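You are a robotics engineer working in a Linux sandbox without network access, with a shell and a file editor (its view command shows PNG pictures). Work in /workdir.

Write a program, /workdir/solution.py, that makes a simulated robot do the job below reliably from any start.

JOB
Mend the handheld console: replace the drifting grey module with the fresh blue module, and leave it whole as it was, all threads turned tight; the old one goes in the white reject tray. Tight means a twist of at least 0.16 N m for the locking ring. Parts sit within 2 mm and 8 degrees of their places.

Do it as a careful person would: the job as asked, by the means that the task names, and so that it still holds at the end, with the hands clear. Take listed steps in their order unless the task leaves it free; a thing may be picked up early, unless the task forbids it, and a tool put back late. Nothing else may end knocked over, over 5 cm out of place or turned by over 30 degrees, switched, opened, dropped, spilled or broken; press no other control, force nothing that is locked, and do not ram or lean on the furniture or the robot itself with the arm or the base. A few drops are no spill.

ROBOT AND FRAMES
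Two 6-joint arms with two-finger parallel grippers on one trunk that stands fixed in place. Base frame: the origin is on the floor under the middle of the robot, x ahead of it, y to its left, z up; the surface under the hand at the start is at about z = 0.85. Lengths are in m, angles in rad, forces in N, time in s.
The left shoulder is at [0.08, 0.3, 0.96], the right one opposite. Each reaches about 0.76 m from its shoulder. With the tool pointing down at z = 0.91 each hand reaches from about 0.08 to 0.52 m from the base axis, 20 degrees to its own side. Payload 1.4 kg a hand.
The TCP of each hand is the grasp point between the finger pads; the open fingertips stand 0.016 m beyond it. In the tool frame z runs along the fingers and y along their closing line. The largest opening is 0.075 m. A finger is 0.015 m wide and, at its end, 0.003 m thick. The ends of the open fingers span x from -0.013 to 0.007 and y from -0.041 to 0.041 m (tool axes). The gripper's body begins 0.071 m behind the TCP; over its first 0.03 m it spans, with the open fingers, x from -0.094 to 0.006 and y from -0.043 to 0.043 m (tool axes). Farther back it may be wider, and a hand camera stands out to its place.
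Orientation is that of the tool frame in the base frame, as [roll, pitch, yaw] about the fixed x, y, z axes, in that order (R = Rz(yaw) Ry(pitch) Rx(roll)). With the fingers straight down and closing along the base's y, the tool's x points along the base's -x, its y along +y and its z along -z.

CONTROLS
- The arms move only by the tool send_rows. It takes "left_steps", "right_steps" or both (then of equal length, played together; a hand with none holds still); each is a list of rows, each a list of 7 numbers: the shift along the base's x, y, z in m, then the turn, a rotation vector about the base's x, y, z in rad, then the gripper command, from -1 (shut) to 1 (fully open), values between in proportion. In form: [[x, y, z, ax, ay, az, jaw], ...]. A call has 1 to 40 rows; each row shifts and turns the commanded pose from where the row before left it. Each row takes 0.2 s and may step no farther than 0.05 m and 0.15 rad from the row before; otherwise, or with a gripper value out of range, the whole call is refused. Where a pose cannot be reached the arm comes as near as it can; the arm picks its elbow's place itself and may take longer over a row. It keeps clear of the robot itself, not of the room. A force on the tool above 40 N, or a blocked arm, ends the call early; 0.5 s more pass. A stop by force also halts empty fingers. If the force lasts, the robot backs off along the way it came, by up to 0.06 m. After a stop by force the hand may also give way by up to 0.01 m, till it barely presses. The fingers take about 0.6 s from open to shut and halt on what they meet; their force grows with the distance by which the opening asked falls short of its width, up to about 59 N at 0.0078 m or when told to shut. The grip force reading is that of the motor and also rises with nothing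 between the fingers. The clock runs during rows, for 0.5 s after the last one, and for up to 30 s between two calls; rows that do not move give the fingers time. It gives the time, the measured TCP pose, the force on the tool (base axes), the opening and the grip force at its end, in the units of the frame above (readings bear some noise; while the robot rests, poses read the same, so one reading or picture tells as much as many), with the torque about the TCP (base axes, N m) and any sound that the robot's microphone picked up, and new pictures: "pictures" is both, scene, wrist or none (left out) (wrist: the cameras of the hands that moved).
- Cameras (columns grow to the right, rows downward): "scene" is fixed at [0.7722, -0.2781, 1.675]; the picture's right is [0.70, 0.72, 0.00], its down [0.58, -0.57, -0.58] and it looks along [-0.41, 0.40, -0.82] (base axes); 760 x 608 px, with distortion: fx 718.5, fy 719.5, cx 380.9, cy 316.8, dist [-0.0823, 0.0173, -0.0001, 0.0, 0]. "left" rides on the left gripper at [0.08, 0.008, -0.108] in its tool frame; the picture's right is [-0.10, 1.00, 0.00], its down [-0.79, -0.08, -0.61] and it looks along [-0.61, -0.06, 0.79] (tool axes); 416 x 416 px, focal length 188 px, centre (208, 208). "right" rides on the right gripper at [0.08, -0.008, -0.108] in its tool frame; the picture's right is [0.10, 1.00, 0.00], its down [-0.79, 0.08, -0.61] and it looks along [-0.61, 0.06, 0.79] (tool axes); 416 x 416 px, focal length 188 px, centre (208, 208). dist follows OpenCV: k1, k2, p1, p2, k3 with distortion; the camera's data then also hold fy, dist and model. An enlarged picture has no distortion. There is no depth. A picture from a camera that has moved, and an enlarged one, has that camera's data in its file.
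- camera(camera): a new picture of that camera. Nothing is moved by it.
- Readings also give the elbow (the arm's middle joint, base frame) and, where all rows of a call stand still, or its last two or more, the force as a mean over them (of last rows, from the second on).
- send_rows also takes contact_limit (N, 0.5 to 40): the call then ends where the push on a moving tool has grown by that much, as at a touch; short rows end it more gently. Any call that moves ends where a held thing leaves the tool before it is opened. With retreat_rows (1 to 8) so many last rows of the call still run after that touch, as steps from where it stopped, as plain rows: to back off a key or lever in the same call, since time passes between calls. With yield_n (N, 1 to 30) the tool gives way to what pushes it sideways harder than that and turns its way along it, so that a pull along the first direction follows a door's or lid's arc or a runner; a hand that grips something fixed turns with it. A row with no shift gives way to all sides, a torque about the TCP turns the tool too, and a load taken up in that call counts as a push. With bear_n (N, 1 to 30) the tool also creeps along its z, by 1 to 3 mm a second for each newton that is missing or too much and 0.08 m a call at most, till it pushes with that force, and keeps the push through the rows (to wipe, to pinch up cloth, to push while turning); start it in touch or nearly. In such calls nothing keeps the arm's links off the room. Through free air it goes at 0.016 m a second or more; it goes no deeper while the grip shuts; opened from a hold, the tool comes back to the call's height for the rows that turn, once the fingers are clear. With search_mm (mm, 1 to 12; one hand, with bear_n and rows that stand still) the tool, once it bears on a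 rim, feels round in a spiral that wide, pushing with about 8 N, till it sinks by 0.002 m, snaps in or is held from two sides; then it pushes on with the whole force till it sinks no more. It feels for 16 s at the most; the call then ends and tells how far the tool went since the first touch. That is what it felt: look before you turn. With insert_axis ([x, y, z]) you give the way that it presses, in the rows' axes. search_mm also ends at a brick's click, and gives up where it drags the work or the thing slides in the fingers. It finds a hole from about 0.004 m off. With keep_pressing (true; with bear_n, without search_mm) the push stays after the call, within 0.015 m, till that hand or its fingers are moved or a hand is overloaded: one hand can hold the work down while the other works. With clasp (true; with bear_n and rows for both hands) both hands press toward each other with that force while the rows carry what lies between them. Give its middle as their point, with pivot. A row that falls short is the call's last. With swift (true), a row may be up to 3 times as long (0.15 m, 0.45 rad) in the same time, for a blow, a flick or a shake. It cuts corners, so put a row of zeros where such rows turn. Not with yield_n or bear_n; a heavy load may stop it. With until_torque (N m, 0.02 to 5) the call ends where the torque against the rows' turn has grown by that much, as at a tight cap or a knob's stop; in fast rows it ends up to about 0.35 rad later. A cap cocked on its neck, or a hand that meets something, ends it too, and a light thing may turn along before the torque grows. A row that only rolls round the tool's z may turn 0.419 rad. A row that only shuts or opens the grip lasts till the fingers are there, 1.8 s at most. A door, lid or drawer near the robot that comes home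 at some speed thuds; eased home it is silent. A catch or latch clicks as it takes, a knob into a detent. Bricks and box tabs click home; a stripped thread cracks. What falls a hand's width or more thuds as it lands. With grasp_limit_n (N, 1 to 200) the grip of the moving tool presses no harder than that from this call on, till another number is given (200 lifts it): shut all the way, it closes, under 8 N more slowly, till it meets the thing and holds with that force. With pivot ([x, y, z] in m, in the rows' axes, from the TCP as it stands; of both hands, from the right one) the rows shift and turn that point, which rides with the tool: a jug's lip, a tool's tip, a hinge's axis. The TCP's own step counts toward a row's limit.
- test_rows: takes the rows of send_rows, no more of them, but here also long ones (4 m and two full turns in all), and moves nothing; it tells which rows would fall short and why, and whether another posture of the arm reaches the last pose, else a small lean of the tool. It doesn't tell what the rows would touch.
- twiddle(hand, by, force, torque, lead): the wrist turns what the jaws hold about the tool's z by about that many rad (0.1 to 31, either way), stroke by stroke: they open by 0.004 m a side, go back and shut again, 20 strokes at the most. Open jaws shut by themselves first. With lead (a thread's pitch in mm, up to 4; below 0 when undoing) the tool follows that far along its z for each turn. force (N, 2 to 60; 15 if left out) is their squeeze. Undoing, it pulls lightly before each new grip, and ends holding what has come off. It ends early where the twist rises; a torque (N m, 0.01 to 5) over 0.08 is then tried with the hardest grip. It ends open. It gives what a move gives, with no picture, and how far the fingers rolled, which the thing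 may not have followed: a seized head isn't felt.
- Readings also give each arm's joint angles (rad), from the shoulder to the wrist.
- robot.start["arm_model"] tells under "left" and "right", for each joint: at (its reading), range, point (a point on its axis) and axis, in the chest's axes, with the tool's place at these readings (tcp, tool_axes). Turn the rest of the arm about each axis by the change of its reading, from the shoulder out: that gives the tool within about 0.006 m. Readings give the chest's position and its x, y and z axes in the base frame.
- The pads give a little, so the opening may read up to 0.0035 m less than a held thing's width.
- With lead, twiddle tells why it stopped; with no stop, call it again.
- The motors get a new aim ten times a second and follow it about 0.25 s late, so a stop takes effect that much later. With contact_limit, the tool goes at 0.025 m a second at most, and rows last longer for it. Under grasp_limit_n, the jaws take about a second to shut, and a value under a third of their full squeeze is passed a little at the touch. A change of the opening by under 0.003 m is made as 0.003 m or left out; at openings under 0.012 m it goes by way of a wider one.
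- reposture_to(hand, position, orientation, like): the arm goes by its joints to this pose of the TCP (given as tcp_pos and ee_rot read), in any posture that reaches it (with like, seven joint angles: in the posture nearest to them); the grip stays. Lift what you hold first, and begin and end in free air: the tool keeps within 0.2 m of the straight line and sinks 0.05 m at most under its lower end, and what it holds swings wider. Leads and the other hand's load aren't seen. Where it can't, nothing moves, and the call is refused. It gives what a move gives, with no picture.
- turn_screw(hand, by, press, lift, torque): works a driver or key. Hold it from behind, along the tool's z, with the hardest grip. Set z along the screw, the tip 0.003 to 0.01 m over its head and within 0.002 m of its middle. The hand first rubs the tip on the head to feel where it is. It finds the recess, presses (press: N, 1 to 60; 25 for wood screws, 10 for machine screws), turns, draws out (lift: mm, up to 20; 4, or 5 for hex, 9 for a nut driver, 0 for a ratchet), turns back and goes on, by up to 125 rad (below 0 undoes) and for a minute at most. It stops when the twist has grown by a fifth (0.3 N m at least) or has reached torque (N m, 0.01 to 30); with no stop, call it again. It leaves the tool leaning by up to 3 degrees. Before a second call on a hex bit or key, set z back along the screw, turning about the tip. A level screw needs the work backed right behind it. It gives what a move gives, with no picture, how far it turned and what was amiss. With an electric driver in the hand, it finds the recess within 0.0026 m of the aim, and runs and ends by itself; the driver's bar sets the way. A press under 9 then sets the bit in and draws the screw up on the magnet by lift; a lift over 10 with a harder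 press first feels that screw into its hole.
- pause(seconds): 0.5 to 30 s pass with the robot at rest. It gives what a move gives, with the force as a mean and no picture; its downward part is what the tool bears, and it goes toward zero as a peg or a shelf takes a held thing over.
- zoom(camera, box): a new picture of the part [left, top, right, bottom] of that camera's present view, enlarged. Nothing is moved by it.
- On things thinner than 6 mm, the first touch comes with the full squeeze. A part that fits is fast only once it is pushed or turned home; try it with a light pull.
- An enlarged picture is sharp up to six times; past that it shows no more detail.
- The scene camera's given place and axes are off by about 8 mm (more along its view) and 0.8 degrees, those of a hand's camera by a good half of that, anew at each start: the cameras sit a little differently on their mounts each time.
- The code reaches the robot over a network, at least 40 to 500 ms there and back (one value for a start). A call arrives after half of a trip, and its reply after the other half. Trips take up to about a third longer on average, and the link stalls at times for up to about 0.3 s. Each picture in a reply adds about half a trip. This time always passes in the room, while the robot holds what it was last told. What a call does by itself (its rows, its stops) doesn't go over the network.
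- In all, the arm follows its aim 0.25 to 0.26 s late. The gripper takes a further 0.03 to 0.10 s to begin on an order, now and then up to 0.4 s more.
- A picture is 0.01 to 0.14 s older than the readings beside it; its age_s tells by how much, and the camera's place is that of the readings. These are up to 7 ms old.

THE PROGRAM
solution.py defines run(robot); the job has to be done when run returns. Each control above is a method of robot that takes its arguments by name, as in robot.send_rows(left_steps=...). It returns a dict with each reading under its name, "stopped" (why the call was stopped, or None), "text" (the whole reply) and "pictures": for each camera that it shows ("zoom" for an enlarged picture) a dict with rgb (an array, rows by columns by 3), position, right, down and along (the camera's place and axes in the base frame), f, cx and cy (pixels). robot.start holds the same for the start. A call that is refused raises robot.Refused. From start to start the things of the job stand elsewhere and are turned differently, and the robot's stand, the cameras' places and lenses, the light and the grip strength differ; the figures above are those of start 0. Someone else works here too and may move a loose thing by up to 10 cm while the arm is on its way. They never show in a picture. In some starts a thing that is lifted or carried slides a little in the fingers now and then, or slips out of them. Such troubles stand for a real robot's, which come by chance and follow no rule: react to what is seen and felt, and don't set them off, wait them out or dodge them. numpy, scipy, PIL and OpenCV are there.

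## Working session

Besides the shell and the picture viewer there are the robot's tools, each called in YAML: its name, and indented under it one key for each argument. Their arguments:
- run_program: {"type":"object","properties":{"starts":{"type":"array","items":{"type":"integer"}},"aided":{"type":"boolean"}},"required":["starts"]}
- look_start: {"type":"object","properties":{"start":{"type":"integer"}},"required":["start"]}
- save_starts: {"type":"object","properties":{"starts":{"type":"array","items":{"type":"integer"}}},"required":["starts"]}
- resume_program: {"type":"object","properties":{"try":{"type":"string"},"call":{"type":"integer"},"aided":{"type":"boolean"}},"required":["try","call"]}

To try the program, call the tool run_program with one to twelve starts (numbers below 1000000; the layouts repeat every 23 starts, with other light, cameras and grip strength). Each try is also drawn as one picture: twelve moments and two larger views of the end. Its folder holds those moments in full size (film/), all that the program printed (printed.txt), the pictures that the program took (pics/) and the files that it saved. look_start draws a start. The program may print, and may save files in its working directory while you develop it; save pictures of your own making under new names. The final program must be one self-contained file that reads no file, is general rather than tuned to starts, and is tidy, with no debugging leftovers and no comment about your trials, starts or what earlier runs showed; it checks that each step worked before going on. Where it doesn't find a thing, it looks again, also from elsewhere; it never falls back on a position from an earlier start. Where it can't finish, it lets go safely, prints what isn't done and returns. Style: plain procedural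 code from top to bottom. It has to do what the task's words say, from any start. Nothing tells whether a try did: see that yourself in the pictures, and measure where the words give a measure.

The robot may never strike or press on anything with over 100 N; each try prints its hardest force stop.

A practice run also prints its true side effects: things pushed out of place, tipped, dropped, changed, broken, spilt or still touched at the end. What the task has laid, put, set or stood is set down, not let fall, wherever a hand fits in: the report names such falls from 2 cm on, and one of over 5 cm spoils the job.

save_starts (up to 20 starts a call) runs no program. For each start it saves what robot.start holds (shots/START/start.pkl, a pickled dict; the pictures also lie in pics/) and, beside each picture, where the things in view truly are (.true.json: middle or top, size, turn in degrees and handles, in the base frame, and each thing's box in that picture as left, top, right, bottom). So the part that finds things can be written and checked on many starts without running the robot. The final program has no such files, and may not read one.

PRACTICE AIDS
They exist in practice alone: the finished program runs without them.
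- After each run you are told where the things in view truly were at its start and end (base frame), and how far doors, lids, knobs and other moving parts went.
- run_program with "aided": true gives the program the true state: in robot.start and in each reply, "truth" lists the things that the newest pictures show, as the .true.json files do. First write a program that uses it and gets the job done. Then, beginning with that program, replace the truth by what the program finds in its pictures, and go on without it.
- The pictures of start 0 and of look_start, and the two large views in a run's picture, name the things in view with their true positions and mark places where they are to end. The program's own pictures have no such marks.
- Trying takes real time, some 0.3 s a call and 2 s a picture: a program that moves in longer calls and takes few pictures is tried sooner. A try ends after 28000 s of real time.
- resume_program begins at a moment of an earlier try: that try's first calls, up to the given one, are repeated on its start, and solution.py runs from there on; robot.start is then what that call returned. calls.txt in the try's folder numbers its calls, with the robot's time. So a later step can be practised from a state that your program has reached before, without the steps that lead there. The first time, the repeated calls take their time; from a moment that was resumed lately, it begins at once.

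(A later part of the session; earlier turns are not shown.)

```bash
cd /workdir; cat dev/src/50_look.py
```

```text
# ---------------------------------------------------------------- looking

TABLE = 0.85
BOARD = TABLE + 0.014
CLEAR = TABLE + 0.08
GRIP_TOP = frame([-12 * MM, 0, 20 * MM])
LOOKOUTS = [(0.40, 0.08), (0.42, 0.30), (0.52, 0.12), (0.40, -0.12), (0.52, -0.10), (0.52, 0.36), (0.40, -0.32),
            (0.32, 0.16), (0.32, -0.05)]
CALIBRATION_VIEWS = [(0, 20, 0), (-50, 28, -50), (0, 38, 0), (45, 30, 45), (0, 28, -50), (0, 28, 50),
                     (-25, 42, -40), (-30, 34, 40), (25, 42, 40), (60, 40, 45)]

places = {}     # the pose at which each thing was last seen; the console's is that of its socket
spots = {}      # where each part may be laid aside, the best pose first
seated = set()  # the parts that are on the console
lost = set()    # the parts that have to be searched for
fallen = set()  # the parts that may have tipped over or landed on the console
snags = []      # solids where the fingers met something unknown


def as_picture(shot, pose):
    rgb, centre = shot["rgb"], np.array([shot["cx"], shot["cy"]])
    if "dist" in shot:
        lens = [np.array([[shot["f"], 0, shot["cx"]], [0, fy, shot["cy"]], [0, 0, 1]])
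                for fy in (shot["fy"], shot["f"])]
        rgb = cv2.undistort(rgb, lens[0], np.array(shot["dist"], float), None, lens[1])
    smooth = cv2.GaussianBlur(rgb.astype(np.float32), (0, 0), 0.7)
    return {"smooth": smooth, "pose": pose, "f": shot["f"], "centre": centre}


def overview():
    shot = arms["left"]["robot"].camera(camera="scene")["pictures"]["scene"]
    return as_picture(shot, camera_pose(shot))


def wide_view(arm):
    return as_picture(arm["robot"].camera(camera=arm["name"])["pictures"][arm["name"]], tool(arm) @ arm["mount"])


def close_up(arm, point, size):
    """An enlarged picture from the hand's camera that spans size about this point."""
    view = dict(arm["lens"], pose=tool(arm) @ arm["mount"])
    depth = max(apply(inv(view["pose"]), point)[2], 0.05)
    half = int(np.clip(size * view["f"] / depth / 2, view["size"] / 12 + 1, view["size"] / 2))
    x, y = map(int, np.clip(project(view, point), half, view["size"] - half))
    reply = arm["robot"].zoom(camera=arm["name"], box=[x - half, y - half, x + half, y + half])
    return as_picture(reply["pictures"]["zoom"], view["pose"])


def fingers(arm):
    """The solids with which the hand hides things from its camera."""
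    one = placed(frame([0, arm["width"] / 2, 0]), FINGER)
    return placed(tool(arm), one + placed(np.diag([1.0, -1, 1, 1]), one))


def patches(picture, mask, z):
    """The middle, the two sides and the outline in the picture of each patch of a mask, taken to lie at height z."""
    mask = cv2.morphologyEx(mask.astype(np.uint8), cv2.MORPH_CLOSE, np.ones((3, 3)))
    found = []
    for contour in cv2.findContours(mask, cv2.RETR_EXTERNAL, cv2.CHAIN_APPROX_SIMPLE)[0]:
        pixels = cv2.convexHull(contour)[:, 0]
        if len(pixels) > 2 and rays(picture, pixels)[:, 2].max() < -0.1:
            outline = np.float32([on_level(picture, pixel + 0.5, z)[:2] / MM for pixel in pixels])
            middle, sides, _ = cv2.minAreaRect(outline)
            found.append((np.r_[np.array(middle) * MM, z], np.sort(sides) * MM, pixels))
    return found


def travel(arm, goal, height=CLEAR, **options):
    """Go up to a height, over to the goal and down to it."""
    goals = [raised(arm, joints, height - tool(arm, joints)[2, 3]) for joints in (arm["joints"], reach(arm, goal))
             if tool(arm, joints)[2, 3] < height - 0.003]
    steer(arm, goals + [reach(arm, goal)], 0.025, **options)
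    settle(arm)


def other(arm):
    return arms["right" if arm["name"] == "left" else "left"]


def rest(arm):
    """Take the hand out of the way, to its own side."""
    if arm["presses"]:
        arm["presses"] = False
        play(arm, ramp(arm["aim"], arm["touch"], 8))
        move(arm, above(tool(arm), 0.02), pace=0.005)
    pose = hand_at(np.array([0.36, 0.32 * arm["side"], 0.96]), hand_turn(0, 20 * DEG))
    if norm(gap(tool(arm), pose)[:3]) > 0.02:
        travel(arm, pose)


def make_room(arm, point):
    """Send the other hand away if it is near this point."""
    if arm["side"] * (point[1] - pads(other(arm))[1]) < (0.16 if other(arm)["presses"] else 0.25):
        rest(other(arm))


def survey(arm, point):
    """A wide picture of the table about this point."""
    point = np.array(point[:2])
    make_room(arm, point)
    out = point - [0.08, 0.3 * arm["side"]]
    for back, lean in ((0.03, 22), (0.05, 26), (0.08, 30), (0.12, 34), (0.2, 40)):
        turn = hand_turn(np.arctan2(out[1], out[0]) / 2, lean * DEG)
        pose = hand_at(np.r_[point - back * out / norm(out), 0.985], turn)
        if joints_for(arm, pose, bend=0.9) is not None:
            travel(arm, pose, opening=None if arm["holds"] else WIDEST)
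            break
    return wide_view(arm)


def surveys(first=()):
    """Wide pictures of one part of the table after another, each with the arm that took it."""
    for point in [*first, *LOOKOUTS]:
        arm = arms["left" if point[1] > 0 else "right"]
        yield arm, survey(arm, point)


# ---------------------------------------------------------------- finding the console and calibrating on it

def grips_in(picture):
    """The console's pose from its two orange grips, or None."""
    grips = [middle for middle, sides, _ in patches(picture, colour_map(picture, "orange") > 0.5, BOARD + 0.015)
             if 0.035 < sides[0] < 0.1 and 0.08 < sides[1] < 0.14]
    pairs = [(abs(norm(a - b) - 0.182), a, b) for a in grips for b in grips if a[1] > b[1]]
    if not pairs or min(pairs, key=lambda pair: pair[0])[0] > 0.03:
        return None
    _, left, right = min(pairs, key=lambda pair: pair[0])
    turn = UP * np.arctan2(right[0] - left[0], left[1] - right[1])
    return frame([*(left + right)[:2] / 2, BOARD], turn) @ frame([0.012, 0.091, 0])


def solve_calibration(arm, mount, views, guess):
    """Find the joints' offsets, the camera's mount and the grip's pose that explain the views best. Gives that
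    pose and by how far the worst view misses it."""
    doubt = np.r_[0.003, 0.015, 0.015, 0.05, 0.04, 0.06, [0.004] * 3, [0.006] * 3, 0.1, 0.1, 0.5]
    noise = np.array([0.0005, 0.0005, 0.0005, 0.005, 0.005, 0.003])

    def grip(unknowns):
        return nudge(guess, np.r_[unknowns[12:14], 0, 0, 0, unknowns[14]])

    def misses(unknowns):
        seen = [forward(arm, joints + unknowns[:6])[0] @ nudge(mount, unknowns[6:12]) @ pose for joints, pose in views]
        return np.array([gap(grip(unknowns) @ GRIP_TOP, pose @ GRIP_TOP) for pose in seen])

    best = least_squares(lambda x: np.r_[(misses(x) / noise).ravel(), x / doubt], np.zeros(15), x_scale=doubt).x
    arm["offsets"], arm["mount"] = best[:6], nudge(mount, best[6:12])
    return grip(best), norm(misses(best)[:, :3], axis=1).max()


def rough_poses(arm, picture, grip):
    """The poses that a grip may have, going by its orange patch, for each amount by which the wrist may sag."""
    poses = [grip]
    for sag in (0, -0.035, 0.035, -0.07, 0.07, -0.105, 0.105):
        error = tool(arm, arm["joints"] + [0, 0, 0, sag, 0, 0]) @ inv(tool(arm))
        view = dict(picture, pose=error @ picture["pose"])
        found = [spot for spot, sides, _ in patches(view, colour_map(picture, "orange") > 0.5, BOARD + 0.013)
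                 if sides[0] > 0.03 and sides[1] < 0.16]
        spot = min(found, key=lambda spot: norm(spot - grip[:3, 3]), default=(grip @ GRIP_TOP)[:3, 3])
        poses += [inv(error) @ frame([*spot[:2], BOARD], UP * (yaw_of(grip) + turn * DEG)) @ frame([0.012, 0, 0])
                  for turn in range(-9, 10, 3)]
    return poses


def calibrate(arm, shape, grip):
    """Look at one grip of the console from several sides. Gives its pose as this arm then has it."""
    views, miss = [], 0
    for yaw, lean, toward in np.array(CALIBRATION_VIEWS) * DEG:
        spot = (grip @ GRIP_TOP)[:3, 3]
        pose = hand_at(spot + UP * 0.06, hand_turn(yaw, lean, toward))
        if len(views) == 6 or joints_for(arm, pose, bend=0.95) is None:
            continue
        move(arm, pose, opening=WIDEST)
        picture = close_up(arm, spot, 0.15 if views else 0.23)
        seen, quality = recognise(picture, shape, rough_poses(arm, picture, grip), [0.01] * 3 + [0.05] * 3, fingers(arm))
        if quality > 0.7:
            views.append((arm["joints"], inv(picture["pose"]) @ seen))
            grip, miss = solve_calibration(arm, arm["rated mount"], views, grip)
    if len(views) < 3 or miss > 0.003:
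        raise Trouble("the console was not seen well enough")
    return grip


def find_console():
    left, right = arms["left"], arms["right"]
    for arm in (left, right):
        arm.update(offsets=np.zeros(6), shift=np.eye(4), mount=arm["rated mount"])
        rest(arm)
    hint = grips_in(overview())
    sightings = (grips_in(picture) for _, picture in surveys([] if hint is None else [hint[:3, 3] - [0, 0.07, 0]]))
    console = next((pose for pose in sightings if pose is not None), hint)
    if console is None:
        raise Trouble("the console was not found")
    rest(right)
    console = calibrate(left, LEFT_GRIP, console)
    rest(left)
    right["shift"] = console @ RIGHT_STICK @ inv(calibrate(right, RIGHT_GRIP, console @ RIGHT_STICK))
    if norm(apply(right["shift"], pads(right)) - pads(right)) > 0.02:
        raise Trouble("the two hands do not agree on where the console is")
    places["console"] = console


def console_shape():
    if COVER in seated:
        return LEFT_GRIP if CAP in seated else SCREEN + SHAPES[COVER]
    return SOCKET + next((SHAPES[name] for name in (RING, OLD, NEW) if name in seated), [])


def look_at_console(arm):
    """See where the console is now, by the grip on this arm's side."""
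    shape, end = (console_shape(), np.eye(4)) if arm["name"] == "left" else (RIGHT_GRIP, RIGHT_STICK)
    guess = places["console"] @ end
    hidden = fingers(arm) + (placed(carried(arm), SHAPES[arm["holds"]], "mask") if arm["holds"] else [])
    picture = close_up(arm, (guess @ GRIP_TOP)[:3, 3] - UP * 0.01, 0.14)
    spread = [0.003, 0.003, 0.001, 0.01, 0.01, 0.02]
    pose, quality, _ = fit([picture], shape, guess, spread, hidden, reach=3 * MM)
    if quality < 0.75:
        turned = [nudge(guess, np.r_[0, 0, 0, UP * turn * DEG]) for turn in range(-8, 9, 2)]
        pose, quality = recognise(picture, shape, turned, spread, hidden, 0.02)
    if quality < 0.65 and arm["name"] == "right":
        turned = [nudge(guess, np.r_[0, 0, 0, UP * turn * DEG]) for turn in range(-40, 41, 4)]
        pose, quality = recognise(wide_view(arm), shape, turned, spread, hidden, 0.12)
    if quality < 0.65:
        rest(arms["right"])
        raise Trouble("the console was not where it had been")
    if arm["name"] == "left":
        places["console"] = upright(pose)
    elif norm(gap(guess, pose)[:2]) > 0.006 or abs(gap(guess, pose)[5]) > 2 * DEG:
        places["console"] = upright(pose, BOARD) @ inv(end)


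def hold_console(force=17):
    """Press the console onto the table with the right hand's shut fingers on its screen."""
    right = arms["right"]
    if right["presses"]:
        return
    turns = [hand_turn(-10 * DEG, lean * DEG, 65 * DEG) for lean in (25, 29, 33, 37, 41)]
    spot = np.array([-12, -116, 9]) * MM
    hover = apply(places["console"], spot) + UP * 0.045
    turn = next((turn for turn in turns if joints_for(right, hand_at(hover, turn), bend=0.85) is not None), turns[-1])
    if not arms["left"]["holds"]:
        make_room(right, hover)
    travel(right, hand_at(hover, turn), opening=0)
    look_at_console(right)
    pose = hand_at(apply(places["console"], spot), turn)
    move(right, above(pose, 0.02))
    lead(right, above(pose, -0.002))
    right["touch"] = right["aim"]
    try:
        play(right, ramp(right["aim"], loaded(right, right["aim"], -min(force, right["force"]) * UP), 8))
    except Trouble:   # the soft arm counts as blocked when it gives too far
        right["force"] = max(right["force"] - 2.5, 16)
        raise
    right["presses"] = True
    if right["push"] < 10:
        raise Trouble("the console could not be held down")
```

```bash
cd /workdir; cat dev/src/60_handle.py
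```

```text
# ---------------------------------------------------------------- finding loose things

LIKENESS = {   # each part's colour, the width of a view that shows it whole, and the size of its patches of colour
    CAP: ("spot", 0.05, 0.002), COVER: ("orange", 0.14, 0.025), RING: ("gold", 0.08, 0.012),
    OLD: ("spot", 0.05, 0.002), NEW: ("blue", 0.05, 0.005),
}
ROUND = (CAP, RING)
GRID = 0.002
CONSOLE_MIDDLE = frame([-0.012, -0.091, 0])
BESIDE = {CAP: (0.02, 0.3), COVER: (0, 0.41), RING: (-0.06, 0.31)}   # from the console's middle
ROOM = {CAP: (0.06, 0.08), COVER: (0.124, 0.1), RING: (0.07, 0.09), OLD: (0.06, 0.08), NEW: (0.06, 0.08)}


def seat(name):
    return places["console"] @ SEATS[name]


def middle(name, pose):
    return apply(pose, np.array(GRIPS[name][0]) * MM * [1, 1, 0.7])


def centred(name, pose):
    """The pose of a part whose middle is over this pose."""
    return pose @ frame(-middle(name, np.eye(4)) * [1, 1, 0])


def lowest(name, pose):
    return min(piece["points"][:, 2].min() for piece in placed(pose, SHAPES[name]))


def tipped(pose):
    return tilt_of(pose) > 10 * DEG


def locate(arm, name, guesses, span=0.015):
    """Look closely for a part at these rough poses. Tells whether it is there."""
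    picture = close_up(arm, middle(name, guesses[0]), LIKENESS[name][1] + span)
    spread = [0.005] * 3 + [0.2] * 3 if name in fallen else [0.005, 0.005, 0.002, 0.02, 0.02, 0.1]
    pose, quality = recognise(picture, SHAPES[name], guesses, spread, fingers(arm), span)
    if quality < (0.7 if len(guesses) > 100 else 0.6):
        return False
    places[name] = pose if tipped(pose) else upright(pose)
    if not tipped(pose) and pose[2, 3] < TABLE + 0.009:
        fallen.discard(name)
    return True


def table_map(arm, picture):
    """A grid of points on the table beside the console, and which of them are seen to be bare."""
    xs, ys = np.meshgrid(np.arange(-0.13, 0.13, GRID), np.arange(-0.25, 0.5, GRID), indexing="ij")
    points = apply(upright(places["console"] @ CONSOLE_MIDDLE, TABLE), np.stack([xs, ys, 0 * xs], -1))
    pixels = project(picture, points).astype(np.float32) - 0.5
    seen = ((pixels > 2) & (pixels < [picture["smooth"].shape[1] - 2, project(picture, pads(arm))[1] - 8])).all(2)
    seen &= (np.abs(xs) > 0.052) | (np.abs(ys) > 0.12)
    for name in set(places) & set(SHAPES) - seated - lost:
        seen &= norm(points - places[name][:3, 3], axis=2) > min(LIKENESS[name][1] / 3, 0.025)
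    if not seen.any():
        raise Trouble("no bare table was seen")
    top = np.log(cv2.GaussianBlur(cv2.remap(picture["smooth"], pixels, None, cv2.INTER_LINEAR), (0, 0), 1) + 20)
    change = top - np.median(top[seen], axis=0)
    light = change.mean(2)
    return points, seen & (np.abs(light) < 0.55) & (norm(change - light[..., None], axis=2) < 0.15)


def bare_spots(arm, name):
    """Poses on the table at which this hand can lay a part, the best first. Modules go before the console, midway
    between the arms, and the other parts beside it."""
    centre = places["console"] @ CONSOLE_MIDDLE
    wishes = [apply(centre, [*BESIDE[name], 0])] if name in BESIDE else []
    for wish in wishes + [apply(centre, [-0.09, 0, 0]) * [1, 0, 1], apply(centre, [-0.05, 0.25, 0])]:
        points, bare = table_map(arm, survey(arm, wish))
        sizes = [tuple(int((side + extra) / GRID) | 1 for side in ROOM[name][::-1]) for extra in (0, 0.05)]
        near, far = (cv2.boxFilter(np.float32(bare), -1, size, borderType=cv2.BORDER_CONSTANT)[::5, ::5]
                     for size in sizes)
        points, far = points[::5, ::5][near > 0.985], far[near > 0.985]
        poses = [centred(name, frame(point, centre[:3, :3]))
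                 for point in points[np.argsort(norm((points - wish)[:, :2], axis=1) - 0.15 * far)]]
        poses = [pose for pose in poses[:150] if any(can_hold(arm, hold, [pose], 1.0) for hold in holds(name)[:2])]
        if poses:
            return poses
    raise Trouble(f"no room was found for the {name}")


def known_solids(but):
    """The console and the loose parts whose places are known."""
    loose = set(places) & set(SHAPES) - seated - lost - {but}
    return (placed(places["console"], BODY + console_shape())
            + [piece for name in loose for piece in placed(places[name], SHAPES[name])])


def hints(picture, name):
    """Spots where the picture shows something of a part's colour that is not known to be something else."""
    colour, _, blur = LIKENESS[name]
    xs, ys = np.meshgrid(np.arange(0.22, 0.64, GRID), np.arange(-0.55, 0.66, GRID))
    points = np.stack([xs, ys, 0 * xs + TABLE + 0.01], -1)
    pixels = project(picture, points).astype(np.float32) - 0.5
    likeness = cv2.remap(colour_map(picture, colour), pixels, None, cv2.INTER_LINEAR)
    likeness = cv2.GaussianBlur(likeness, (0, 0), blur / GRID)
    peaks = (likeness >= cv2.dilate(likeness, np.ones((15, 15)))) & (likeness > 0.28) & (xs < 0.62)
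    free = first_hit(picture, pixels[peaks], [] if name in fallen else known_solids(name))[0] < 0
    blue = hints(picture, NEW) if colour == "spot" else []
    return [spot for spot in points[peaks][free] if all(norm(spot - other) > 0.022 for other in blue)]


def guesses_at(picture, name, spot):
    """The poses that a part seen at this spot may have. One that has fallen may lie any way, and higher up."""
    if name not in fallen:
        return [centred(name, frame([*spot[:2], TABLE], UP * turn * DEG))
                for turn in ([0] if name in ROUND else range(0, 360, 12))]
    turns = [Rotation.from_euler("ZYZ", [way, tilt, spin], degrees=True).as_matrix()
             for tilt in (0, 25, 45, 70, 100, 180) for way in range(0, 360, 12)
             for spin in ([0] if name in ROUND or tilt % 180 == 0 else range(0, 360, 90))]
    return [frame(on_level(picture, project(picture, spot), TABLE + z), turn) @ frame(-middle(name, np.eye(4)))
            for z in (0.011, 0.027, 0.043) for turn in turns]


def search(name):
    """Look for a loose part, first where it was last seen and then all over the table."""
    last = middle(name, places.get(name, places["console"]))
    first = [last] if name in places else sorted(hints(overview(), name), key=lambda spot: norm(spot - last))[:2]
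    for arm, picture in surveys(first):
        found = sorted(hints(picture, name), key=lambda spot: norm(spot - last))[:6]
        if name in fallen:
            found = [spot for spot in [*found[:3], last] if norm((spot - last)[:2]) < 0.15]
        for spot in found:
            if locate(arm, name, guesses_at(picture, name, spot), 0.025):
                step = gap(seat(name), places[name])
                if norm(step[:2]) < 0.003 and not tipped(places[name]) and (name in ROUND or abs(step[5]) < 0.1):
                    seated.add(name)
                return lost.discard(name)
    fallen.discard(name)
    raise Trouble(f"the {name} was not found")


def tray_in(picture):
    """The middle of the white tray with the red lettering, or None."""
    red, green, blue = np.moveaxis(picture["smooth"], 2, 0)
    trays = []
    for spot, sides, outline in patches(picture, colour_map(picture, "white") > 0.75, TABLE + 0.005):
        inside = cv2.erode(cv2.fillConvexPoly(np.zeros(red.shape, np.uint8), outline, 1), np.ones((5, 5))) > 0
        if 0.075 < sides[0] and sides[1] < 0.125 and inside.sum() > 1000:
            redness = red[inside] / (green[inside] + 1)
            if np.percentile(redness, 99.5) > np.median(redness) + 0.05:
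                trays.append((np.median(blue[inside] / (red[inside] + 1)), spot))
    return max(trays, key=lambda tray: tray[0])[1] if trays else None


def find_tray():
    right = arms["right"]
    first = places.get("tray", places["console"] @ frame([0, -0.29, 0]))[:3, 3]
    for point in [first, first - [0.06, 0, 0], first + [0.06, 0, 0], *(p for p in LOOKOUTS if p[1] < 0.1)]:
        spot = tray_in(survey(right, point))
        if spot is not None:
            places["tray"] = frame([*spot[:2], TABLE + 0.004])
            return
    raise Trouble("the reject tray was not found")


# ---------------------------------------------------------------- picking up and setting down

HOVER = 0.04
CARRY = TABLE + 0.044
GRIPS = {   # where the pads go on each part (mm), the least and the most that it reads across (mm), the squeeze (N)
    CAP: ((0, 0, 15.5), 6, 21, 20),
    COVER: ((-12, 0, 14), 50, 56, 200),
    RING: ((0, 0, 13.5), 41, 47, 200),
    OLD: ((0, 0, 15), 12, 24, 200),
    NEW: ((0, 0, 15), 12, 24, 200),
}
YAWS = {name: (0, 180) if name == COVER else (0, 180, 90, -90) for name in SHAPES}   # the sides it can be held by
TURNS = (0, -30, 30, -60, 60, -85, 85)


def holds(name, yaws=(0,), leans=(14, 20, 26)):
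    """The tool's poses in a part's axes at which it can be held, the most upright first."""
    return [hand_at((np.array(GRIPS[name][0]) + [along, 0, 0]) * MM, hand_turn(yaw * DEG, lean * DEG))
            for along in ((0, -25, 25) if name == COVER and len(yaws) > 1 else (0,))
            for lean in leans for yaw in yaws]


def hover(pose):
    """The tool's pose from which the open fingers go down to this one."""
    way = UP - pose[2, 1] * pose[:3, 1]
    return shifted(pose, HOVER * way / norm(way))


def can_hold(arm, hold, poses, bend):
    return (all(apply(pose @ hold, HAND)[:, 2].min() > TABLE + 0.033 for pose in poses)
            and all(joints_for(arm, hand, 0.045, bend) is not None
                    for pose in poses for hand in (pose @ hold, hover(pose @ hold))))


def choose(options, what):
    for option in options:
        return option
    raise Trouble(f"no way was found to {what}")


def clearance(name):
    return GRIPS[name][2] * MM + 0.017


def fingertips(pose, opening):
    one = FINGERTIP + [0, opening / 2, 0]
    return apply(pose, one), apply(pose, one * [1, -1, 1])


def opening_at(name, pose):
    """The widest opening, or 0 for none, at which the fingers fit down round a loose part with the tool at pose."""
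    others = known_solids(name) + snags
    for opening in clearance(name) - np.array([0, 0.006, 0.011]):
        tips = np.vstack(fingertips(pose, opening))
        gaps = [(tips @ piece["planes"][:, :3].T + piece["planes"][:, 3]).max(1).min() for piece in others]
        if min(gaps) > 0.003 and tips[:, 2].min() > TABLE:
            return opening
    return 0


def gripping(arm, name):
    return GRIPS[name][1] * MM < arm["width"] < GRIPS[name][2] * MM


def see_in_hand(arm):
    """Measure how the part lies between the fingers."""
    name, guess = arm["holds"], carried(arm)
    if not gripping(arm, name):
        raise Trouble(f"the {name} is not in the fingers")
    shape = SHAPES[name]
    if name == CAP:   # rubber, so the grip squashes it
        shape = [hull("dark", piece["points"] / MM * [1, min(1, arm["width"] / 0.018), 1]) for piece in shape]
    picture = close_up(arm, middle(name, guess), LIKENESS[name][1])
    spread = [0.002] * 3 + [0.05] * 3
    pose, quality, _ = fit([picture], shape, guess, spread, fingers(arm), reach=3 * MM)
    if quality < 0.65:
        across, centre = tool(arm)[:3, 1], middle(name, guess)
        guesses = [frame(centre + UP * z, across * tip * DEG) @ shifted(guess, -centre)
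                   for z in (0, -0.005) for tip in range(-24, 25, 8)]
        pose, quality = max((pose, quality), recognise(picture, shape, guesses, spread, fingers(arm), 0.008),
                            key=lambda result: result[1])
    if quality > 0.5:
        arm["load"] = inv(tool(arm)) @ pose
    return quality > 0.5


def take_hold(arm, name, hold, opening):
    """Lower the open fingers round a part and shut them."""
    pose = places[name] @ hold
    move(arm, pose, pace=0.008, opening=opening)
    for _ in range(3):
        if norm(gap(pose, tool(arm))[:3]) > 0.003 and arm["push"] < 4.5:
            move(arm, pose, pace=0.002)
    if gap(pose, tool(arm))[2] > 0.0045:
        if name not in seated:
            snags.extend(hull("mask", tips / MM + np.eye(3)[np.arange(9) % 3]) for tips in fingertips(pose, opening))
        raise Trouble(f"the fingers met something beside the {name}")
    arm["holds"], arm["load"] = name, inv(hold)
    set_fingers(arm, 0, grasp_limit_n=GRIPS[name][3])
    if not gripping(arm, name):
        raise Trouble(f"the fingers did not shut on the {name}")
    snags.clear()


def let_go(arm, opening=WIDEST):
    """Open the fingers where they are and take them up."""
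    arm["holds"] = None
    set_fingers(arm, opening)
    if pads(arm)[2] < CLEAR - 0.02:
        steer(arm, [raised(arm, arm["joints"], 0.03)], 0.008)
        settle(arm)


def pick_up(arm, name, hold):
    make_room(arm, places[name][:3, 3])
    travel(arm, hover(places[name] @ hold), opening=WIDEST)
    if not locate(arm, name, [places[name]]):
        lost.add(name)
        raise Trouble(f"the {name} was not where it had been")
    opening = opening_at(name, places[name] @ hold) or clearance(name) - 0.011
    set_fingers(arm, opening)
    take_hold(arm, name, hold, opening)
    if name not in fallen:
        spots[name] = [places[name], *spots.get(name, [])]
    move(arm, above(tool(arm), 0.015), pace=0.008)
    see_in_hand(arm)


def carry(arm, pose):
    """Take the held part to a pose, low above whatever stands on the table."""
    if norm(pose[:2, 3] - places["console"][:2, 3]) > 0.02:
        make_room(arm, pose[:3, 3])
    goal, step = reach(arm, pose @ inv(arm["load"])), gap(carried(arm), pose)
    stops = [raised(arm, joints, CARRY - lowest(arm["holds"], at))
             for joints, at in ((arm["joints"], carried(arm)), (goal, pose))]
    steer(arm, (stops if norm(step[:2]) > 0.01 or norm(step[3:]) > 0.2 else []) + [goal], 0.025)
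    settle(arm)


def set_down(arm, pose):
    name = arm["holds"]
    carry(arm, above(pose, 0.012))
    see_in_hand(arm)
    lead(arm, above(pose, 0.006) @ inv(arm["load"]), above(pose, -0.004) @ inv(arm["load"]))
    if carried(arm)[2, 3] > pose[2, 3] + 0.007:
        raise Trouble(f"something was in the way of the {name}")
    places[name] = upright(carried(arm), lowest(name, pose))
    fallen.discard(name)
    let_go(arm, opening_at(name, tool(arm)) or clearance(name) - 0.011)
    if not locate(arm, name, [places[name]]):
        lost.add(name)
        fallen.add(name)
        raise Trouble(f"the {name} did not stay as it was set down")


def lay_aside(arm):
    """Set the held part down on its best spot. If that is taken, the next try uses another."""
    name = arm["holds"]
    best = spots[name][0]
    spots[name].sort(key=lambda spot: norm(spot[:2, 3] - best[:2, 3]) < 0.05)
    set_down(arm, best)


def hold_for(arm, name, start, goal, yaws=(0,), bends=(1.0, 0.55)):
    """The hold in which this hand can take a loose part from one pose to another, or None."""
    return next((hold for bend in bends for hold in holds(name, yaws)
                 if opening_at(name, start @ hold) and can_hold(arm, hold, [start, goal], bend)), None)


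def ways_to_turn(name, taker, goal, spots):
    """The hand, hold and new pose by which a part can be laid so that the taker can bring it to the goal."""
    for spot in spots:
        for turn in TURNS:
            pose = frame(spot[:3, 3], UP * (yaw_of(goal) + turn * DEG))
            if hold_for(taker, name, pose, goal) is not None:
                for arm in (taker, other(taker)):
                    hold = hold_for(arm, name, places[name], pose, YAWS[name])
                    if hold is not None and opening_at(name, pose @ hold):
                        yield arm, hold, pose


def ways_to_right(name, spots):
    """The hand, hold and new pose by which a part that has tipped over can be stood up, or as nearly as may be."""
    start, tilt = places[name], tilt_of(places[name])
    way = np.arctan2(start[1, 2], start[0, 2])
    own = Rotation.from_euler("ZY", [way, tilt]).inv().as_matrix() @ start[:3, :3]
    options = [(arm, shifted(hold, start[2, :3] * rise)) for rise in (0, 0.003, 0.006) for arm in arms.values()
               for hold in holds(name, YAWS[name], sorted(range(-180, 180, 5), key=lambda lean: abs(lean - 14)))]
    options = [(arm, hold) for arm, hold in options
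               if can_hold(arm, hold, [start], 0.55) and opening_at(name, start @ hold)]
    for rest_of_tilt in np.arange(0, tilt, 12 * DEG):
        for spot in spots:
            for new_way in np.array([90, -90, 45, -45, 135, -135, 0, 180]) * DEG:
                pose = frame(spot[:3, 3], Rotation.from_euler("ZY", [new_way, rest_of_tilt]).as_matrix() @ own)
                pose = above(pose, TABLE - lowest(name, pose))
                yield from ((arm, hold, pose) for arm, hold in options
                            if can_hold(arm, hold, [pose], 0.55) and opening_at(name, pose @ hold))


def move_over(name, taker, goal):
    """Turn a part where it lies, or else lay it on a bare spot."""
    if tipped(places[name]):
        way = next(ways_to_right(name, bare_spots(taker, name)[:21:7]), None)
    else:
        way = next(ways_to_turn(name, taker, goal, [] if name in fallen else [places[name]]), None)
        way = way or next(ways_to_turn(name, taker, goal, bare_spots(taker, name)[::7]), None)
    if way is None:
        snags.clear()
        lost.add(name)
        raise Trouble(f"no way was found to move the {name}")
    pick_up(way[0], name, way[1])
    set_down(way[0], way[2])


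def fetch(arm, name, goal):
    """Get a loose part into this hand, in a hold in which it can be brought to the goal."""
    for _ in range(4):
        if name in lost:
            search(name)
        if name in seated:
            raise Trouble(f"the {name} has fallen into its place")
        poses = [places[name]]
        if name in ROUND:
            poses = [frame(places[name][:3, 3], UP * (yaw_of(goal) + turn * DEG)) for turn in TURNS]
        for bend in () if tipped(places[name]) else (1.0, 0.55):
            for pose in poses:
                hold = hold_for(arm, name, pose, goal, bends=[bend])
                if hold is not None:
                    places[name] = pose
                    return pick_up(arm, name, hold)
        move_over(name, arm, goal)
    raise Trouble(f"the {name} could not be taken")
```

```bash
cd /workdir; cat dev/src/70_parts.py dev/src/80_run.py
```

```text
# ---------------------------------------------------------------- taking the console apart

STROKE = (-55 * DEG, 35 * DEG)


def reach_for(arm, name):
    """Shut the fingers on a part that sits on the console."""
    hold = choose((hold for bend in (1.0, 0.55) for hold in holds(name) if can_hold(arm, hold, [seat(name)], bend)),
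                  f"reach the {name}")
    travel(arm, hover(seat(name) @ hold), opening=WIDEST)
    look_at_console(arm)
    places[name] = seat(name)
    take_hold(arm, name, hold, clearance(name))


def pull(arm, name, lifts):
    """Pull upward, harder each time. Tells whether the part has come away."""
    start, height = arm["aim"], tool(arm)[2, 3]
    for lift in lifts:
        play(arm, line(arm, arm["aim"], raised(arm, start, lift), 0.004))
        if tool(arm)[2, 3] - height > 0.45 * lift:
            seated.discard(name)
            return True
    play(arm, ramp(arm["aim"], start, 4))
    return False


def about_socket(arm, angle):
    return places["console"] @ frame(turn=UP * angle) @ inv(arm["load"])


def swing(arm, first, last, pace, rise=0.0):
    """Turn the hand about the socket's axis, from one angle to another."""
    angles = np.linspace(first, last, int(abs(last - first) / pace) + 2)
    path = [reach(arm, above(about_socket(arm, angle), rise)) for angle in angles]
    play(arm, [within_range(arm, b + FRICTION * np.tanh((b - a) / (0.02 * pace))) for a, b in zip(path, path[1:])])


def new_grip(arm, first, last):
    """Let go of the ring, turn back above the console's edges and take hold again."""
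    set_fingers(arm, clearance(RING))
    lead(arm, above(about_socket(arm, first), 0.01))
    swing(arm, first, last, 0.12, 0.01)
    lead(arm, about_socket(arm, last))
    set_fingers(arm, 0)
    if not gripping(arm, RING):
        raise Trouble("the fingers did not shut on the locking ring")


def unscrew(arm):
    for stroke in range(12):
        new_grip(arm, STROKE[1] if stroke else 0, STROKE[0])
        swing(arm, *STROKE, 0.12 if stroke else 0.06)
        if stroke > 2 and pull(arm, RING, [0.018]):
            return True
    return False


def take_off(name):
    """Take a part off the console and lay it on the table."""
    left = arms["left"]
    if name not in spots:
        spots[name] = bare_spots(left, name)
    if name in lost:
        search(name)
    if name in seated:
        hold_console(23)
        reach_for(left, name)
        if not (unscrew(left) if name == RING else pull(left, name, (0.03, 0.042, 0.054, 0.066, 0.08))):
            raise Trouble(f"the {name} did not come off")
    elif name in fallen and not left["holds"]:
        fetch(left, name, spots[name][0])
    if left["holds"]:
        lay_aside(left)


def reject_old_module():
    right = arms["right"]
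    if not right["holds"]:
        find_tray()
        fetch(right, OLD, places["tray"])
    set_down(right, places["tray"])
    find_tray()
    if not locate(right, OLD, [places[OLD]]) or norm(places[OLD][:2, 3] - places["tray"][:2, 3]) > 0.03:
        lost.add(OLD)
        raise Trouble("the grey module is not in the reject tray")


# ---------------------------------------------------------------- putting it together

ENTRIES = {   # the edge that leads (mm), the tilt about x and y (degrees), and how far off it is first set down (mm)
    NEW: ((-10.5, 11), (-5.5, -5.5), (3, -3)),
    RING: ((-19.5, 0), (0, -5), (-1.5, 0)),
    COVER: ((-62, 27), (-3, -2), (-2, 2)),
}
ENTERED = {NEW: 3.8 * MM, RING: 3.4 * MM, COVER: 1.8 * MM, CAP: 4.7 * MM}   # no higher than this above the seat
STICK = (-1.1, 0.4)   # where the stick stands in the cover's hole (mm)
PUSHES = {NEW: (25, 30, 34), COVER: (25, 30, 34), CAP: (13, 18, 23)}


def over_seat(arm, offset):
    """The tool's pose with the held part so far from its seat."""
    return seat(arm["holds"]) @ frame(np.array(offset) * MM) @ inv(arm["load"])


def height_over_seat(arm):
    return (inv(seat(arm["holds"])) @ carried(arm))[2, 3]


def slide_in(arm):
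    """Set the part down tilted and a little off, slide its low edge against its stop, and lay it flat."""
    toe, tilt, start = (np.r_[values, 0] for values in ENTRIES[arm["holds"]])
    way = apply(places["console"], -start / norm(start)) - places["console"][:3, 3]

    def pose(offset, share):
        return (places["console"] @ frame((toe + offset) * MM, tilt * share * DEG) @ frame(-toe * MM)
                @ inv(arm["load"]))

    move(arm, pose(start + 10 * UP, 1), pace=0.008)
    work(arm, [(pose(start + 2.5 * UP, 1), 0 * UP, 6), (pose(start + 2.5 * UP, 1), -3.5 * UP, 3),
               (pose(2.5 * UP, 1), 3.6 * way - 3.5 * UP, 8), (pose(1.5 * UP, 0), 2.2 * way - 4.5 * UP, 7),
               (pose(1.5 * UP, 0), -2 * UP, 3)])


def feel_for_stick(arm):
    """Lower the cap onto the stick, and circle lightly on its tip until it drops."""
    move(arm, over_seat(arm, [*STICK, 11]), pace=0.008)
    work(arm, [(over_seat(arm, [*STICK, 3.5]), 0 * UP, 7), (over_seat(arm, [*STICK, 3.5]), -UP, 2)])
    for radius in (1.5, 3, 4.5):
        if height_over_seat(arm) > ENTERED[CAP]:
            work(arm, [(over_seat(arm, [x, y, 3.5]), -UP, 1) for x, y in [*circle(radius, *STICK, 12), STICK]])
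    work(arm, [(over_seat(arm, [*STICK, 2]), -2 * UP, 3)])


def push_home(arm):
    """Push straight down, harder each time. Tells whether the part snapped in."""
    for force in PUSHES[arm["holds"]]:
        work(arm, [(over_seat(arm, [0, 0, 0]), -force * UP, 8)])
        snapped = "snap" in arm["news"]
        if snapped or arm["push"] > 31:
            break
    work(arm, [(over_seat(arm, [0, 0, 0]), 0 * UP, 10)])
    return snapped


def put_on(name):
    """Fetch a part and fix it in its place on the console."""
    left = arms["left"]
    if name in seated:
        take_off(name)
    if not left["holds"]:
        fetch(left, name, seat(name))
    for attempt in range(6):
        carry(left, above(seat(name), 0.016 if name == CAP else 0.03))
        hold_console()
        see_in_hand(left)
        look_at_console(left)
        if name == CAP:
            feel_for_stick(left)
        else:
            slide_in(left)
        if height_over_seat(left) < ENTERED[name] + 0.25 * MM * attempt and (name == RING or push_home(left)):
            break
    else:
        lay_aside(left)
        raise Trouble(f"the {name} did not go into its place")
    places[name] = seat(name)
    seated.add(name)
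    persist(let_go, left, clearance(name))


def screw_down(arm):
    """Turn the ring in short steps until the twist has grown well beyond the wrist's friction. Gives the strokes."""
    twists = []
    for stroke in range(11):
        new_grip(arm, STROKE[0] if stroke else 0, STROKE[1])
        angle = STROKE[1]
        while angle > STROKE[0]:
            step = 3 * DEG if twists and twists[-1] > np.median(twists) + 0.09 else 8.2 * DEG
            first, angle = angle, max(angle - step, STROKE[0])
            swing(arm, first, angle, 0.05)
            twists.append(arm["twist"])
            if np.mean(twists[-2:]) - min(np.median(twists), 0.14) > 0.25:
                return stroke + 1
    raise Trouble("the locking ring did not get tight")


def tighten():
    left = arms["left"]
    if RING not in seated:
        put_on(RING)
    hold_console()
    reach_for(left, RING)
    strokes = screw_down(left)
    persist(let_go, left, clearance(RING))
    if strokes < 3:
        take_off(RING)
        raise Trouble("the locking ring jammed on its thread")


# ---------------------------------------------------------------- the job

def recover(arm):
    """After a step has gone wrong: keep a loose part that is still in the fingers, else open them and draw back."""
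    name = arm["holds"]
    if name:
        set_fingers(arm, 0)
        if not gripping(arm, name):
            places[name] = carried(arm)
            seated.discard(name)
            lost.add(name)
            fallen.add(name)
        elif name not in seated or height_over_seat(arm) > 0.012:
            return seated.discard(name)
    if not arm["presses"]:
        let_go(arm, max(arm["opening"], arm["width"] + 0.015))
        rest(arm)


def persist(step, *arguments):
    """Do a step, trying again where it goes wrong."""
    for attempt in range(TRIES):
        try:
            for arm in list(arms.values())[::(-1) ** (attempt + 1)] if attempt else ():
                recover(arm)
            return step(*arguments)
        except Trouble:
            if attempt == TRIES - 1:
                raise


TRIES = 8
STEPS = [("find the console", find_console),
         *((f"take off the {name}", take_off, name) for name in (CAP, COVER, RING, OLD)),
         ("put the grey module in the reject tray", reject_old_module),
         *((f"put on the {name}", put_on, name) for name in (NEW, RING)),
         ("tighten the locking ring", tighten),
         *((f"put on the {name}", put_on, name) for name in (COVER, CAP))]


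def withdraw(arm):
    """Lay down what the hand still holds, and take the hand out of the way."""
    recover(arm)
    if arm["holds"]:
        lay_aside(arm)
    rest(arm)


def run(robot):
    arms.update(left=new_arm(robot, "left"), right=new_arm(robot, "right"))
    seated.update((CAP, COVER, RING, OLD))
    lost.add(NEW)
    for number, (_, *step) in enumerate(STEPS):
        try:
            persist(*step)
        except Trouble as trouble:
            print(f"Stopped because {trouble}. Not done:", "; ".join(words for words, *_ in STEPS[number:]))
            break
    for arm in arms.values():
        try:
            persist(withdraw, arm)
        except Trouble as trouble:
            print(f"The {arm['name']} hand is not clear, because {trouble}.")
```

```bash
cd /workdir; cat dev/overlay.py dev/drop.py dev/z1.py dev/full.py dev/w.py dev/ed.py dev/lg.sh; ls; ls runs 2>/dev/null | tail -20
```

```text
# ======== development overlay ========
import pickle, os, time, sys
np.set_printoptions(precision=4, suppress=True, linewidth=200)
DEV = {"calls": 0, "n": 0, "truth": {}, "t0": time.time(), "clock": 0}
LOGF = open("log.txt", "w"); CALLF = open("forces.txt", "w")
def log(*a):
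    print("[%d %.0f]" % (DEV["calls"], DEV["clock"]), *a, file=LOGF, flush=True)
def pstr(T):
    return "(%.1f %.1f %.1f | %.1f %.1f %.1f)" % (*(T[:3, 3] * 1e3), *(Rotation.from_matrix(T[:3, :3]).as_euler("xyz", degrees=True)))
def gstr(g): return "(%.1f %.1f %.1f | %.1f %.1f %.1f)" % (*(g[:3] * 1e3), *(g[3:] / DEG))
def truth_str(*keys):
    return "; ".join("%s %s y%s t%s%s" % (n, [round(v*1e3) for v in t["centre"]], t["yaw"], t["tilt"], "" if c == DEV["calls"] else "(old)") for n, (c, t) in DEV["truth"].items() if any(k in n for k in keys))
class Spy:
    def __init__(self, robot): self.robot, self.start, self.Refused = robot, robot.start, robot.Refused
    def __getattr__(self, name):
        def call(**kw):
            DEV["calls"] += 1
            r = getattr(self.robot, name)(**kw)
            DEV["last"] = r; DEV["clock"] = r.get("clock", DEV["clock"])
            for t in r.get("truth", []) if r.get("pictures") else []:
                if "centre" in t and "tilt" in t: DEV["truth"][t["name"]] = (DEV["calls"], t)
            if name == "send_rows":
                print(DEV["calls"], "%.1f" % r["clock"], list(kw)[0][0], len(list(kw.values())[0]), *["%s F%s T%s w%.1f g%.0f" % (s[0], r[s + "_ft_force"], r[s + "_ft_torque"], 1e3 * r[s + "_gripper_width"], r[s + "_finger_force"]) for s in ("left", "right")], file=CALLF, flush=True)
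                extra = " | ".join(l for l in r["text"].split("\n") if not l.startswith(("clock", "left_", "right_", "chest", "left joints", "right joints", "stops so far")))
                if extra or r["stopped"]: log("   >>", r["stopped"], extra[:300])
            return r
        return call
def draw(pic, T, shape, others=()):
    im = np.ascontiguousarray(np.clip(pic["smooth"][:, :, ::-1], 0, 255).astype(np.uint8))
    e = find_edges(pic, T, shape, others, 2.0)
    if len(e):
        for a, row in zip(project(pic, apply(T, edge_points(shape, e))), e):
            ok = row[8] > 0.3 and abs((row[4:6] - a) @ row[6:8]) < 1.5
            cv2.circle(im, tuple(np.round(a * 16 - 8).astype(int).tolist()), 12, (0, 255, 0) if ok else (255, 0, 255), -1, cv2.LINE_AA, 4)
    return im
def shape_name(shape):
    for k, v in list(SHAPES.items()) + [(k, v) for k, v in globals().items() if isinstance(v, list) and k.isupper()]:
        if v is shape: return k.replace(" ", "")
    return "shape%d" % len(shape)
def note_fit(kind, pic, shape, T, q, others, guess):
    DEV["n"] += 1; os.makedirs("fits", exist_ok=True); nm = shape_name(shape)
    im = draw(pic, T, shape, others); cv2.putText(im, "%d c%d %s %.2f" % (DEV["n"], DEV["calls"], nm, q), (4, 16), 0, 0.55, (0, 255, 255), 1, cv2.LINE_AA)
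    cv2.imwrite("fits/%03d.jpg" % DEV["n"], im, [1, 88])
    pickle.dump(dict(pic={k: (pic[k].astype(np.float16) if k == "smooth" else pic[k]) for k in ("smooth", "pose", "f", "centre")}, shape=nm, T=T, q=q, others=others, guess=guess), open("fits/%03d.pkl" % DEV["n"], "wb")) if DEV.get("keep") else 0
    log("  %s#%d %s q=%.2f %s d%s" % (kind, DEV["n"], nm, q, pstr(T), gstr(gap(guess, T))))
_fit, _recognise = fit, recognise
def fit(pictures, shape, guess, spread, others=(), *a, **k):
    out = _fit(pictures, shape, guess, spread, others, *a, **k)
    if not DEV.get("inner"): note_fit("fit", pictures[-1], shape, out[0], out[1], others, guess)
    return out
def recognise(picture, shape, guesses, spread, others=(), *a, **k):
    DEV["inner"] = True
    out = _recognise(picture, shape, guesses, spread, others, *a, **k)
    DEV["inner"] = False
    note_fit("rec", picture, shape, out[0], out[1], others, guesses[0])
    return out
def traced(name, show=lambda *a, **k: ""):
    inner = globals()[name]
    def outer(*a, **k):
        try:
            out = inner(*a, **k)
        except Trouble as t:
            if not getattr(t, "logged", False): log("!! TROUBLE in", name, ":", t, "|", truth_all()); t.logged = True; DEV["troubles"].append("%s@%d" % (t, DEV["calls"]))
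            raise
        log(name, show(out, *a, **k))
        return out
    globals()[name] = outer
DEV["troubles"] = []
def truth_all(): return truth_str("cap", "cover", "ring", "module", "console")
def armstr(arm): return "%s pads %s w %.1f F %.1f" % (arm["name"][0], (pads(arm) * 1e3).round(1), arm["width"] * 1e3, arm["push"])
def heldstr(arm): return armstr(arm) + (" part " + pstr(carried(arm)) if arm["holds"] else "")
traced("move", lambda o, arm, *p, **k: armstr(arm) + " err " + gstr(gap(p[-1], tool(arm))))
traced("travel", lambda o, arm, p, *a, **k: armstr(arm) + " err " + gstr(gap(p, tool(arm))))
traced("calibrate", lambda o, arm, *a: "%s %s offs %s mount %s" % (arm["name"], pstr(o), arm["offsets"].round(3), gstr(gap(arm["rated mount"], arm["mount"]))))
traced("look_at_console", lambda o, arm: pstr(places["console"]) + " " + truth_str("console"))
traced("hold_console", lambda o, *a: armstr(arms["right"]))
traced("locate", lambda o, arm, name, *a: "%s %s %s | %s" % (name, o, pstr(places[name]) if name in places else "", truth_str(name.split()[-1])))
traced("see_in_hand", lambda o, arm: "%s %s hold %s | %s" % (o, heldstr(arm), pstr(frame(apply(inv(arm["load"]), PAD), inv(arm["load"])[:3, :3] @ np.diag([-1, 1, -1]))), truth_str(arm["holds"].split()[-1])))
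traced("take_hold", lambda o, arm, *a: armstr(arm))
traced("bare_spots", lambda o, *a: "%d %s" % (len(o), pstr(o[0])))
traced("set_down", lambda o, arm, p: pstr(p))
traced("pull", lambda o, arm, *a: "%s %s" % (o, armstr(arm)))
traced("new_grip", lambda o, arm, *a: armstr(arm))
traced("swing", lambda o, arm, f, a, *b: "%.0f twist %.2f F %.1f" % (a / DEG, arm["twist"], arm["push"]))
traced("slide_in", lambda o, arm: "h %.1f rel %s" % (height_over_seat(arm) * 1e3, pstr(inv(seat(arm["holds"])) @ carried(arm))))
traced("feel_for_stick", lambda o, arm: "h %.1f rel %s" % (height_over_seat(arm) * 1e3, pstr(inv(seat(arm["holds"])) @ carried(arm))))
traced("push_home", lambda o, arm: "%s h %.1f" % (o, height_over_seat(arm) * 1e3))
for _n in ("find_tray", "search", "move_over", "fetch", "unscrew", "find_console", "let_go", "recover", "rest"):
    traced(_n, lambda o, *a, **k: "%s %s" % ([x if isinstance(x, str) else x["name"] for x in a if isinstance(x, (str, dict))], o))
traced("carry", lambda o, arm, p: heldstr(arm) + " err " + gstr(gap(p, carried(arm))))
traced("grips_in", lambda o, p: None if o is None else pstr(o))
traced("tray_in", lambda o, p: "%s %s" % (o, truth_str("reject")))
traced("hints", lambda o, p, n: "%s %s" % (n, np.round(o, 3).tolist()))
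def keeping(name):
    inner = globals()[name]
    def outer(*a):
        pic = inner(*a); os.makedirs("wide", exist_ok=True)
        pickle.dump(dict(pic={k: (pic[k].astype(np.float16) if k == "smooth" else pic[k]) for k in ("smooth", "pose", "f", "centre")}, places=places, arm={k: v for k, v in a[0].items() if k != "robot"} if a else None,
                         truth=DEV["last"].get("truth")), open("wide/%03d.pkl" % DEV["calls"], "wb"))
        cv2.imwrite("wide/%03d.jpg" % DEV["calls"], np.clip(pic["smooth"][:, :, ::-1], 0, 255).astype(np.uint8), [1, 90])
        log(name)
        return pic
    globals()[name] = outer
keeping("wide_view"); keeping("overview")
STATE = ("places", "spots", "seated", "lost", "fallen")
def checkpoint(name):
    pickle.dump(dict(arms={n: {k: v for k, v in a.items() if k != "robot"} for n, a in arms.items()}, calls=DEV["calls"], world={k: globals()[k] for k in STATE}), open("cp_%s.pkl" % name, "wb"))
def restore(robot, run, name):
    d = pickle.load(open("/workdir/runs/%s/cp_%s.pkl" % (run, name), "rb"))
    for a in d["arms"].values(): a["robot"] = robot
    arms.update(d["arms"])
    for k, v in d["world"].items(): globals()[k].clear(); globals()[k].update(v)
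    DEV["calls"] = d["calls"]
def save_pic(name, pic):
    pickle.dump({k: pic[k] for k in ("smooth", "pose", "f", "centre")}, open(name + ".pkl", "wb"))
RESUME, STOP = None, 99
_persist, _run = persist, run
def persist(step, *a):
    if not any(s[1] is step for s in ALL_STEPS): return _persist(step, *a)
    n = next(i for i, s in enumerate(ALL_STEPS) if s[1:] == (step, *a))
    if n >= STOP: raise SystemExit
    DEV["step"] = n; checkpoint("%d" % n); log("==== STEP", n, ALL_STEPS[n][0], "|", truth_all())
    return _persist(step, *a)
ALL_STEPS = list(STEPS)
def run(robot):
    spy = Spy(robot)
    try:
        if RESUME:
            restore(spy, *RESUME)
            for _, *step in ALL_STEPS[int(RESUME[1]):]: persist(*step)
            for arm in arms.values(): persist(withdraw, arm)
        else:
            _run(spy)
    except SystemExit: pass
    except Exception:
        import traceback; tb = traceback.format_exc(); log(tb); print(tb[-900:])
    log("END", truth_all())
    print("clock %.0f calls %d cpu %.0f" % (DEV["clock"], DEV["calls"], time.process_time()), DEV["troubles"])
# ======== forced drops ========
import random
DROPS = {}      # step -> share of the first carry (None: random)
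_carry = carry
def carry(arm, pose):
    step = DEV.get("step")
    if step in DROPS and (step < 6 or norm(pose[:2, 3] - carried(arm)[:2, 3]) > 0.02):
        share = DROPS.pop(step)
        DEV["drop"] = (RNG.random() if share is None else share, arm)
    return _carry(arm, pose)
_getattr = Spy.__getattr__
def spy_attr(self, name):
    call = _getattr(self, name)
    if name != "send_rows": return call
    def dropping(**kw):
        key = list(kw)[0]
        if not DEV.get("drop") or key != DEV["drop"][1]["name"] + "_steps": return call(**kw)
        share, arm = DEV.pop("drop")
        rows = [list(r) for r in kw[key]]
        k = min(int(share * len(rows)), len(rows) - 1)
        rows = (rows + [[0.0] * 7] * 3)[:k + 3]
        for r in rows[k:]: r[6] = float(min(1, 2 * (max(arm["width"], 0.02) + 0.012) / WIDEST - 1))
        call(**{key: rows})
        r = call(**{key: [[0.0] * 6 + [-1.0]] * 2, "pictures": "scene"})
        log("FORCED DROP", arm["holds"], "row", k, "of", len(kw[key]), [(t["name"], t["centre"], t["yaw"], t["tilt"]) for t in r["truth"] if t["name"].endswith(arm["holds"]) and not t["name"].startswith("new")])
        DEV["troubles"].append(str([(arm["holds"], round(share, 2), [round(1e3 * v) for v in t["centre"]], t["tilt"]) for t in r["truth"] if t["name"].endswith(arm["holds"]) and not t["name"].startswith("new")]))
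        r["stopped"] = "dropped"
        return r
    return dropping
Spy.__getattr__ = spy_attr
_run2 = run
def run(robot):
    global RNG
    RNG = random.Random(int(robot.start["pictures"]["scene"]["rgb"].sum()) + SEED)
    _run2(robot)
SEED = 0
DROPS = {1: 0.42, 2: 0.2, 3: 0.3, 4: 0.3}
STOP = 5
DEV["keep"] = True

import pickle,cv2,numpy as np,glob,sys,os
src=''.join(open(f).read() for f in sorted(glob.glob('/workdir/dev/src/*.py')))
exec(src)
np.set_printoptions(precision=3,suppress=True,linewidth=200)
def wide(run,n):
    d=pickle.load(open(f'/workdir/runs/{run}/wide/{n:03d}.pkl','rb')) if isinstance(n,int) else pickle.load(open(n,'rb'))
    d['pic']['smooth']=d['pic']['smooth'].astype(np.float32)
    places.clear(); places.update(d['places'])
    return d['arm'],d['pic'],d['truth']
def sub(p, *pairs):
    p='/workdir/dev/'+p if p.endswith('overlay.py') else '/workdir/dev/src/'+p
    s=open(p).read()
    for a,b in pairs:
        assert s.count(a)==1,(p,a,s.count(a))
        s=s.replace(a,b)
    open(p,'w').write(s)
def cut(p, start, end, new):
    p='/workdir/dev/src/'+p
    s=open(p).read(); a=s.index(start); b=s.index(end,a) if end else len(s)
    open(p,'w').write(s[:a]+new+s[b:])
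#!/bin/bash
# lg.sh RUN FROM TO [pattern] [width]
awk -v a=$2 -v b=$3 '{n=substr($1,2)+0; if (n>=a && n<=b) print}' /workdir/runs/$1/log.txt | grep -vE " (let_go|rest|wide_view|overview|fetch|recover) " | grep -E "${4:-.}" | sed -e 's/console grip //g; s/console thumb //g; s/handheld //g; s/worn joystick module \[[^;]*;\?//g; s/new joystick module \[[^;]*;\?//g; s/new thumb cap \[[^;]*;\?//g; s/drifting //g; s/fresh //g;s/  */ /g' | cut -c1-${5:-200}
__pycache__
dev
pics
runs
shots
solution.py
start0
048_start31
048_start32
048_start33
048_start34
048_start35
048_start36
048_start37
048_start38
048_start39
048_start40
049_start0
049_start1
049_start13
049_start3
049_start5
049_start9
050_start0
050_start1
050_start13
050_start9
```

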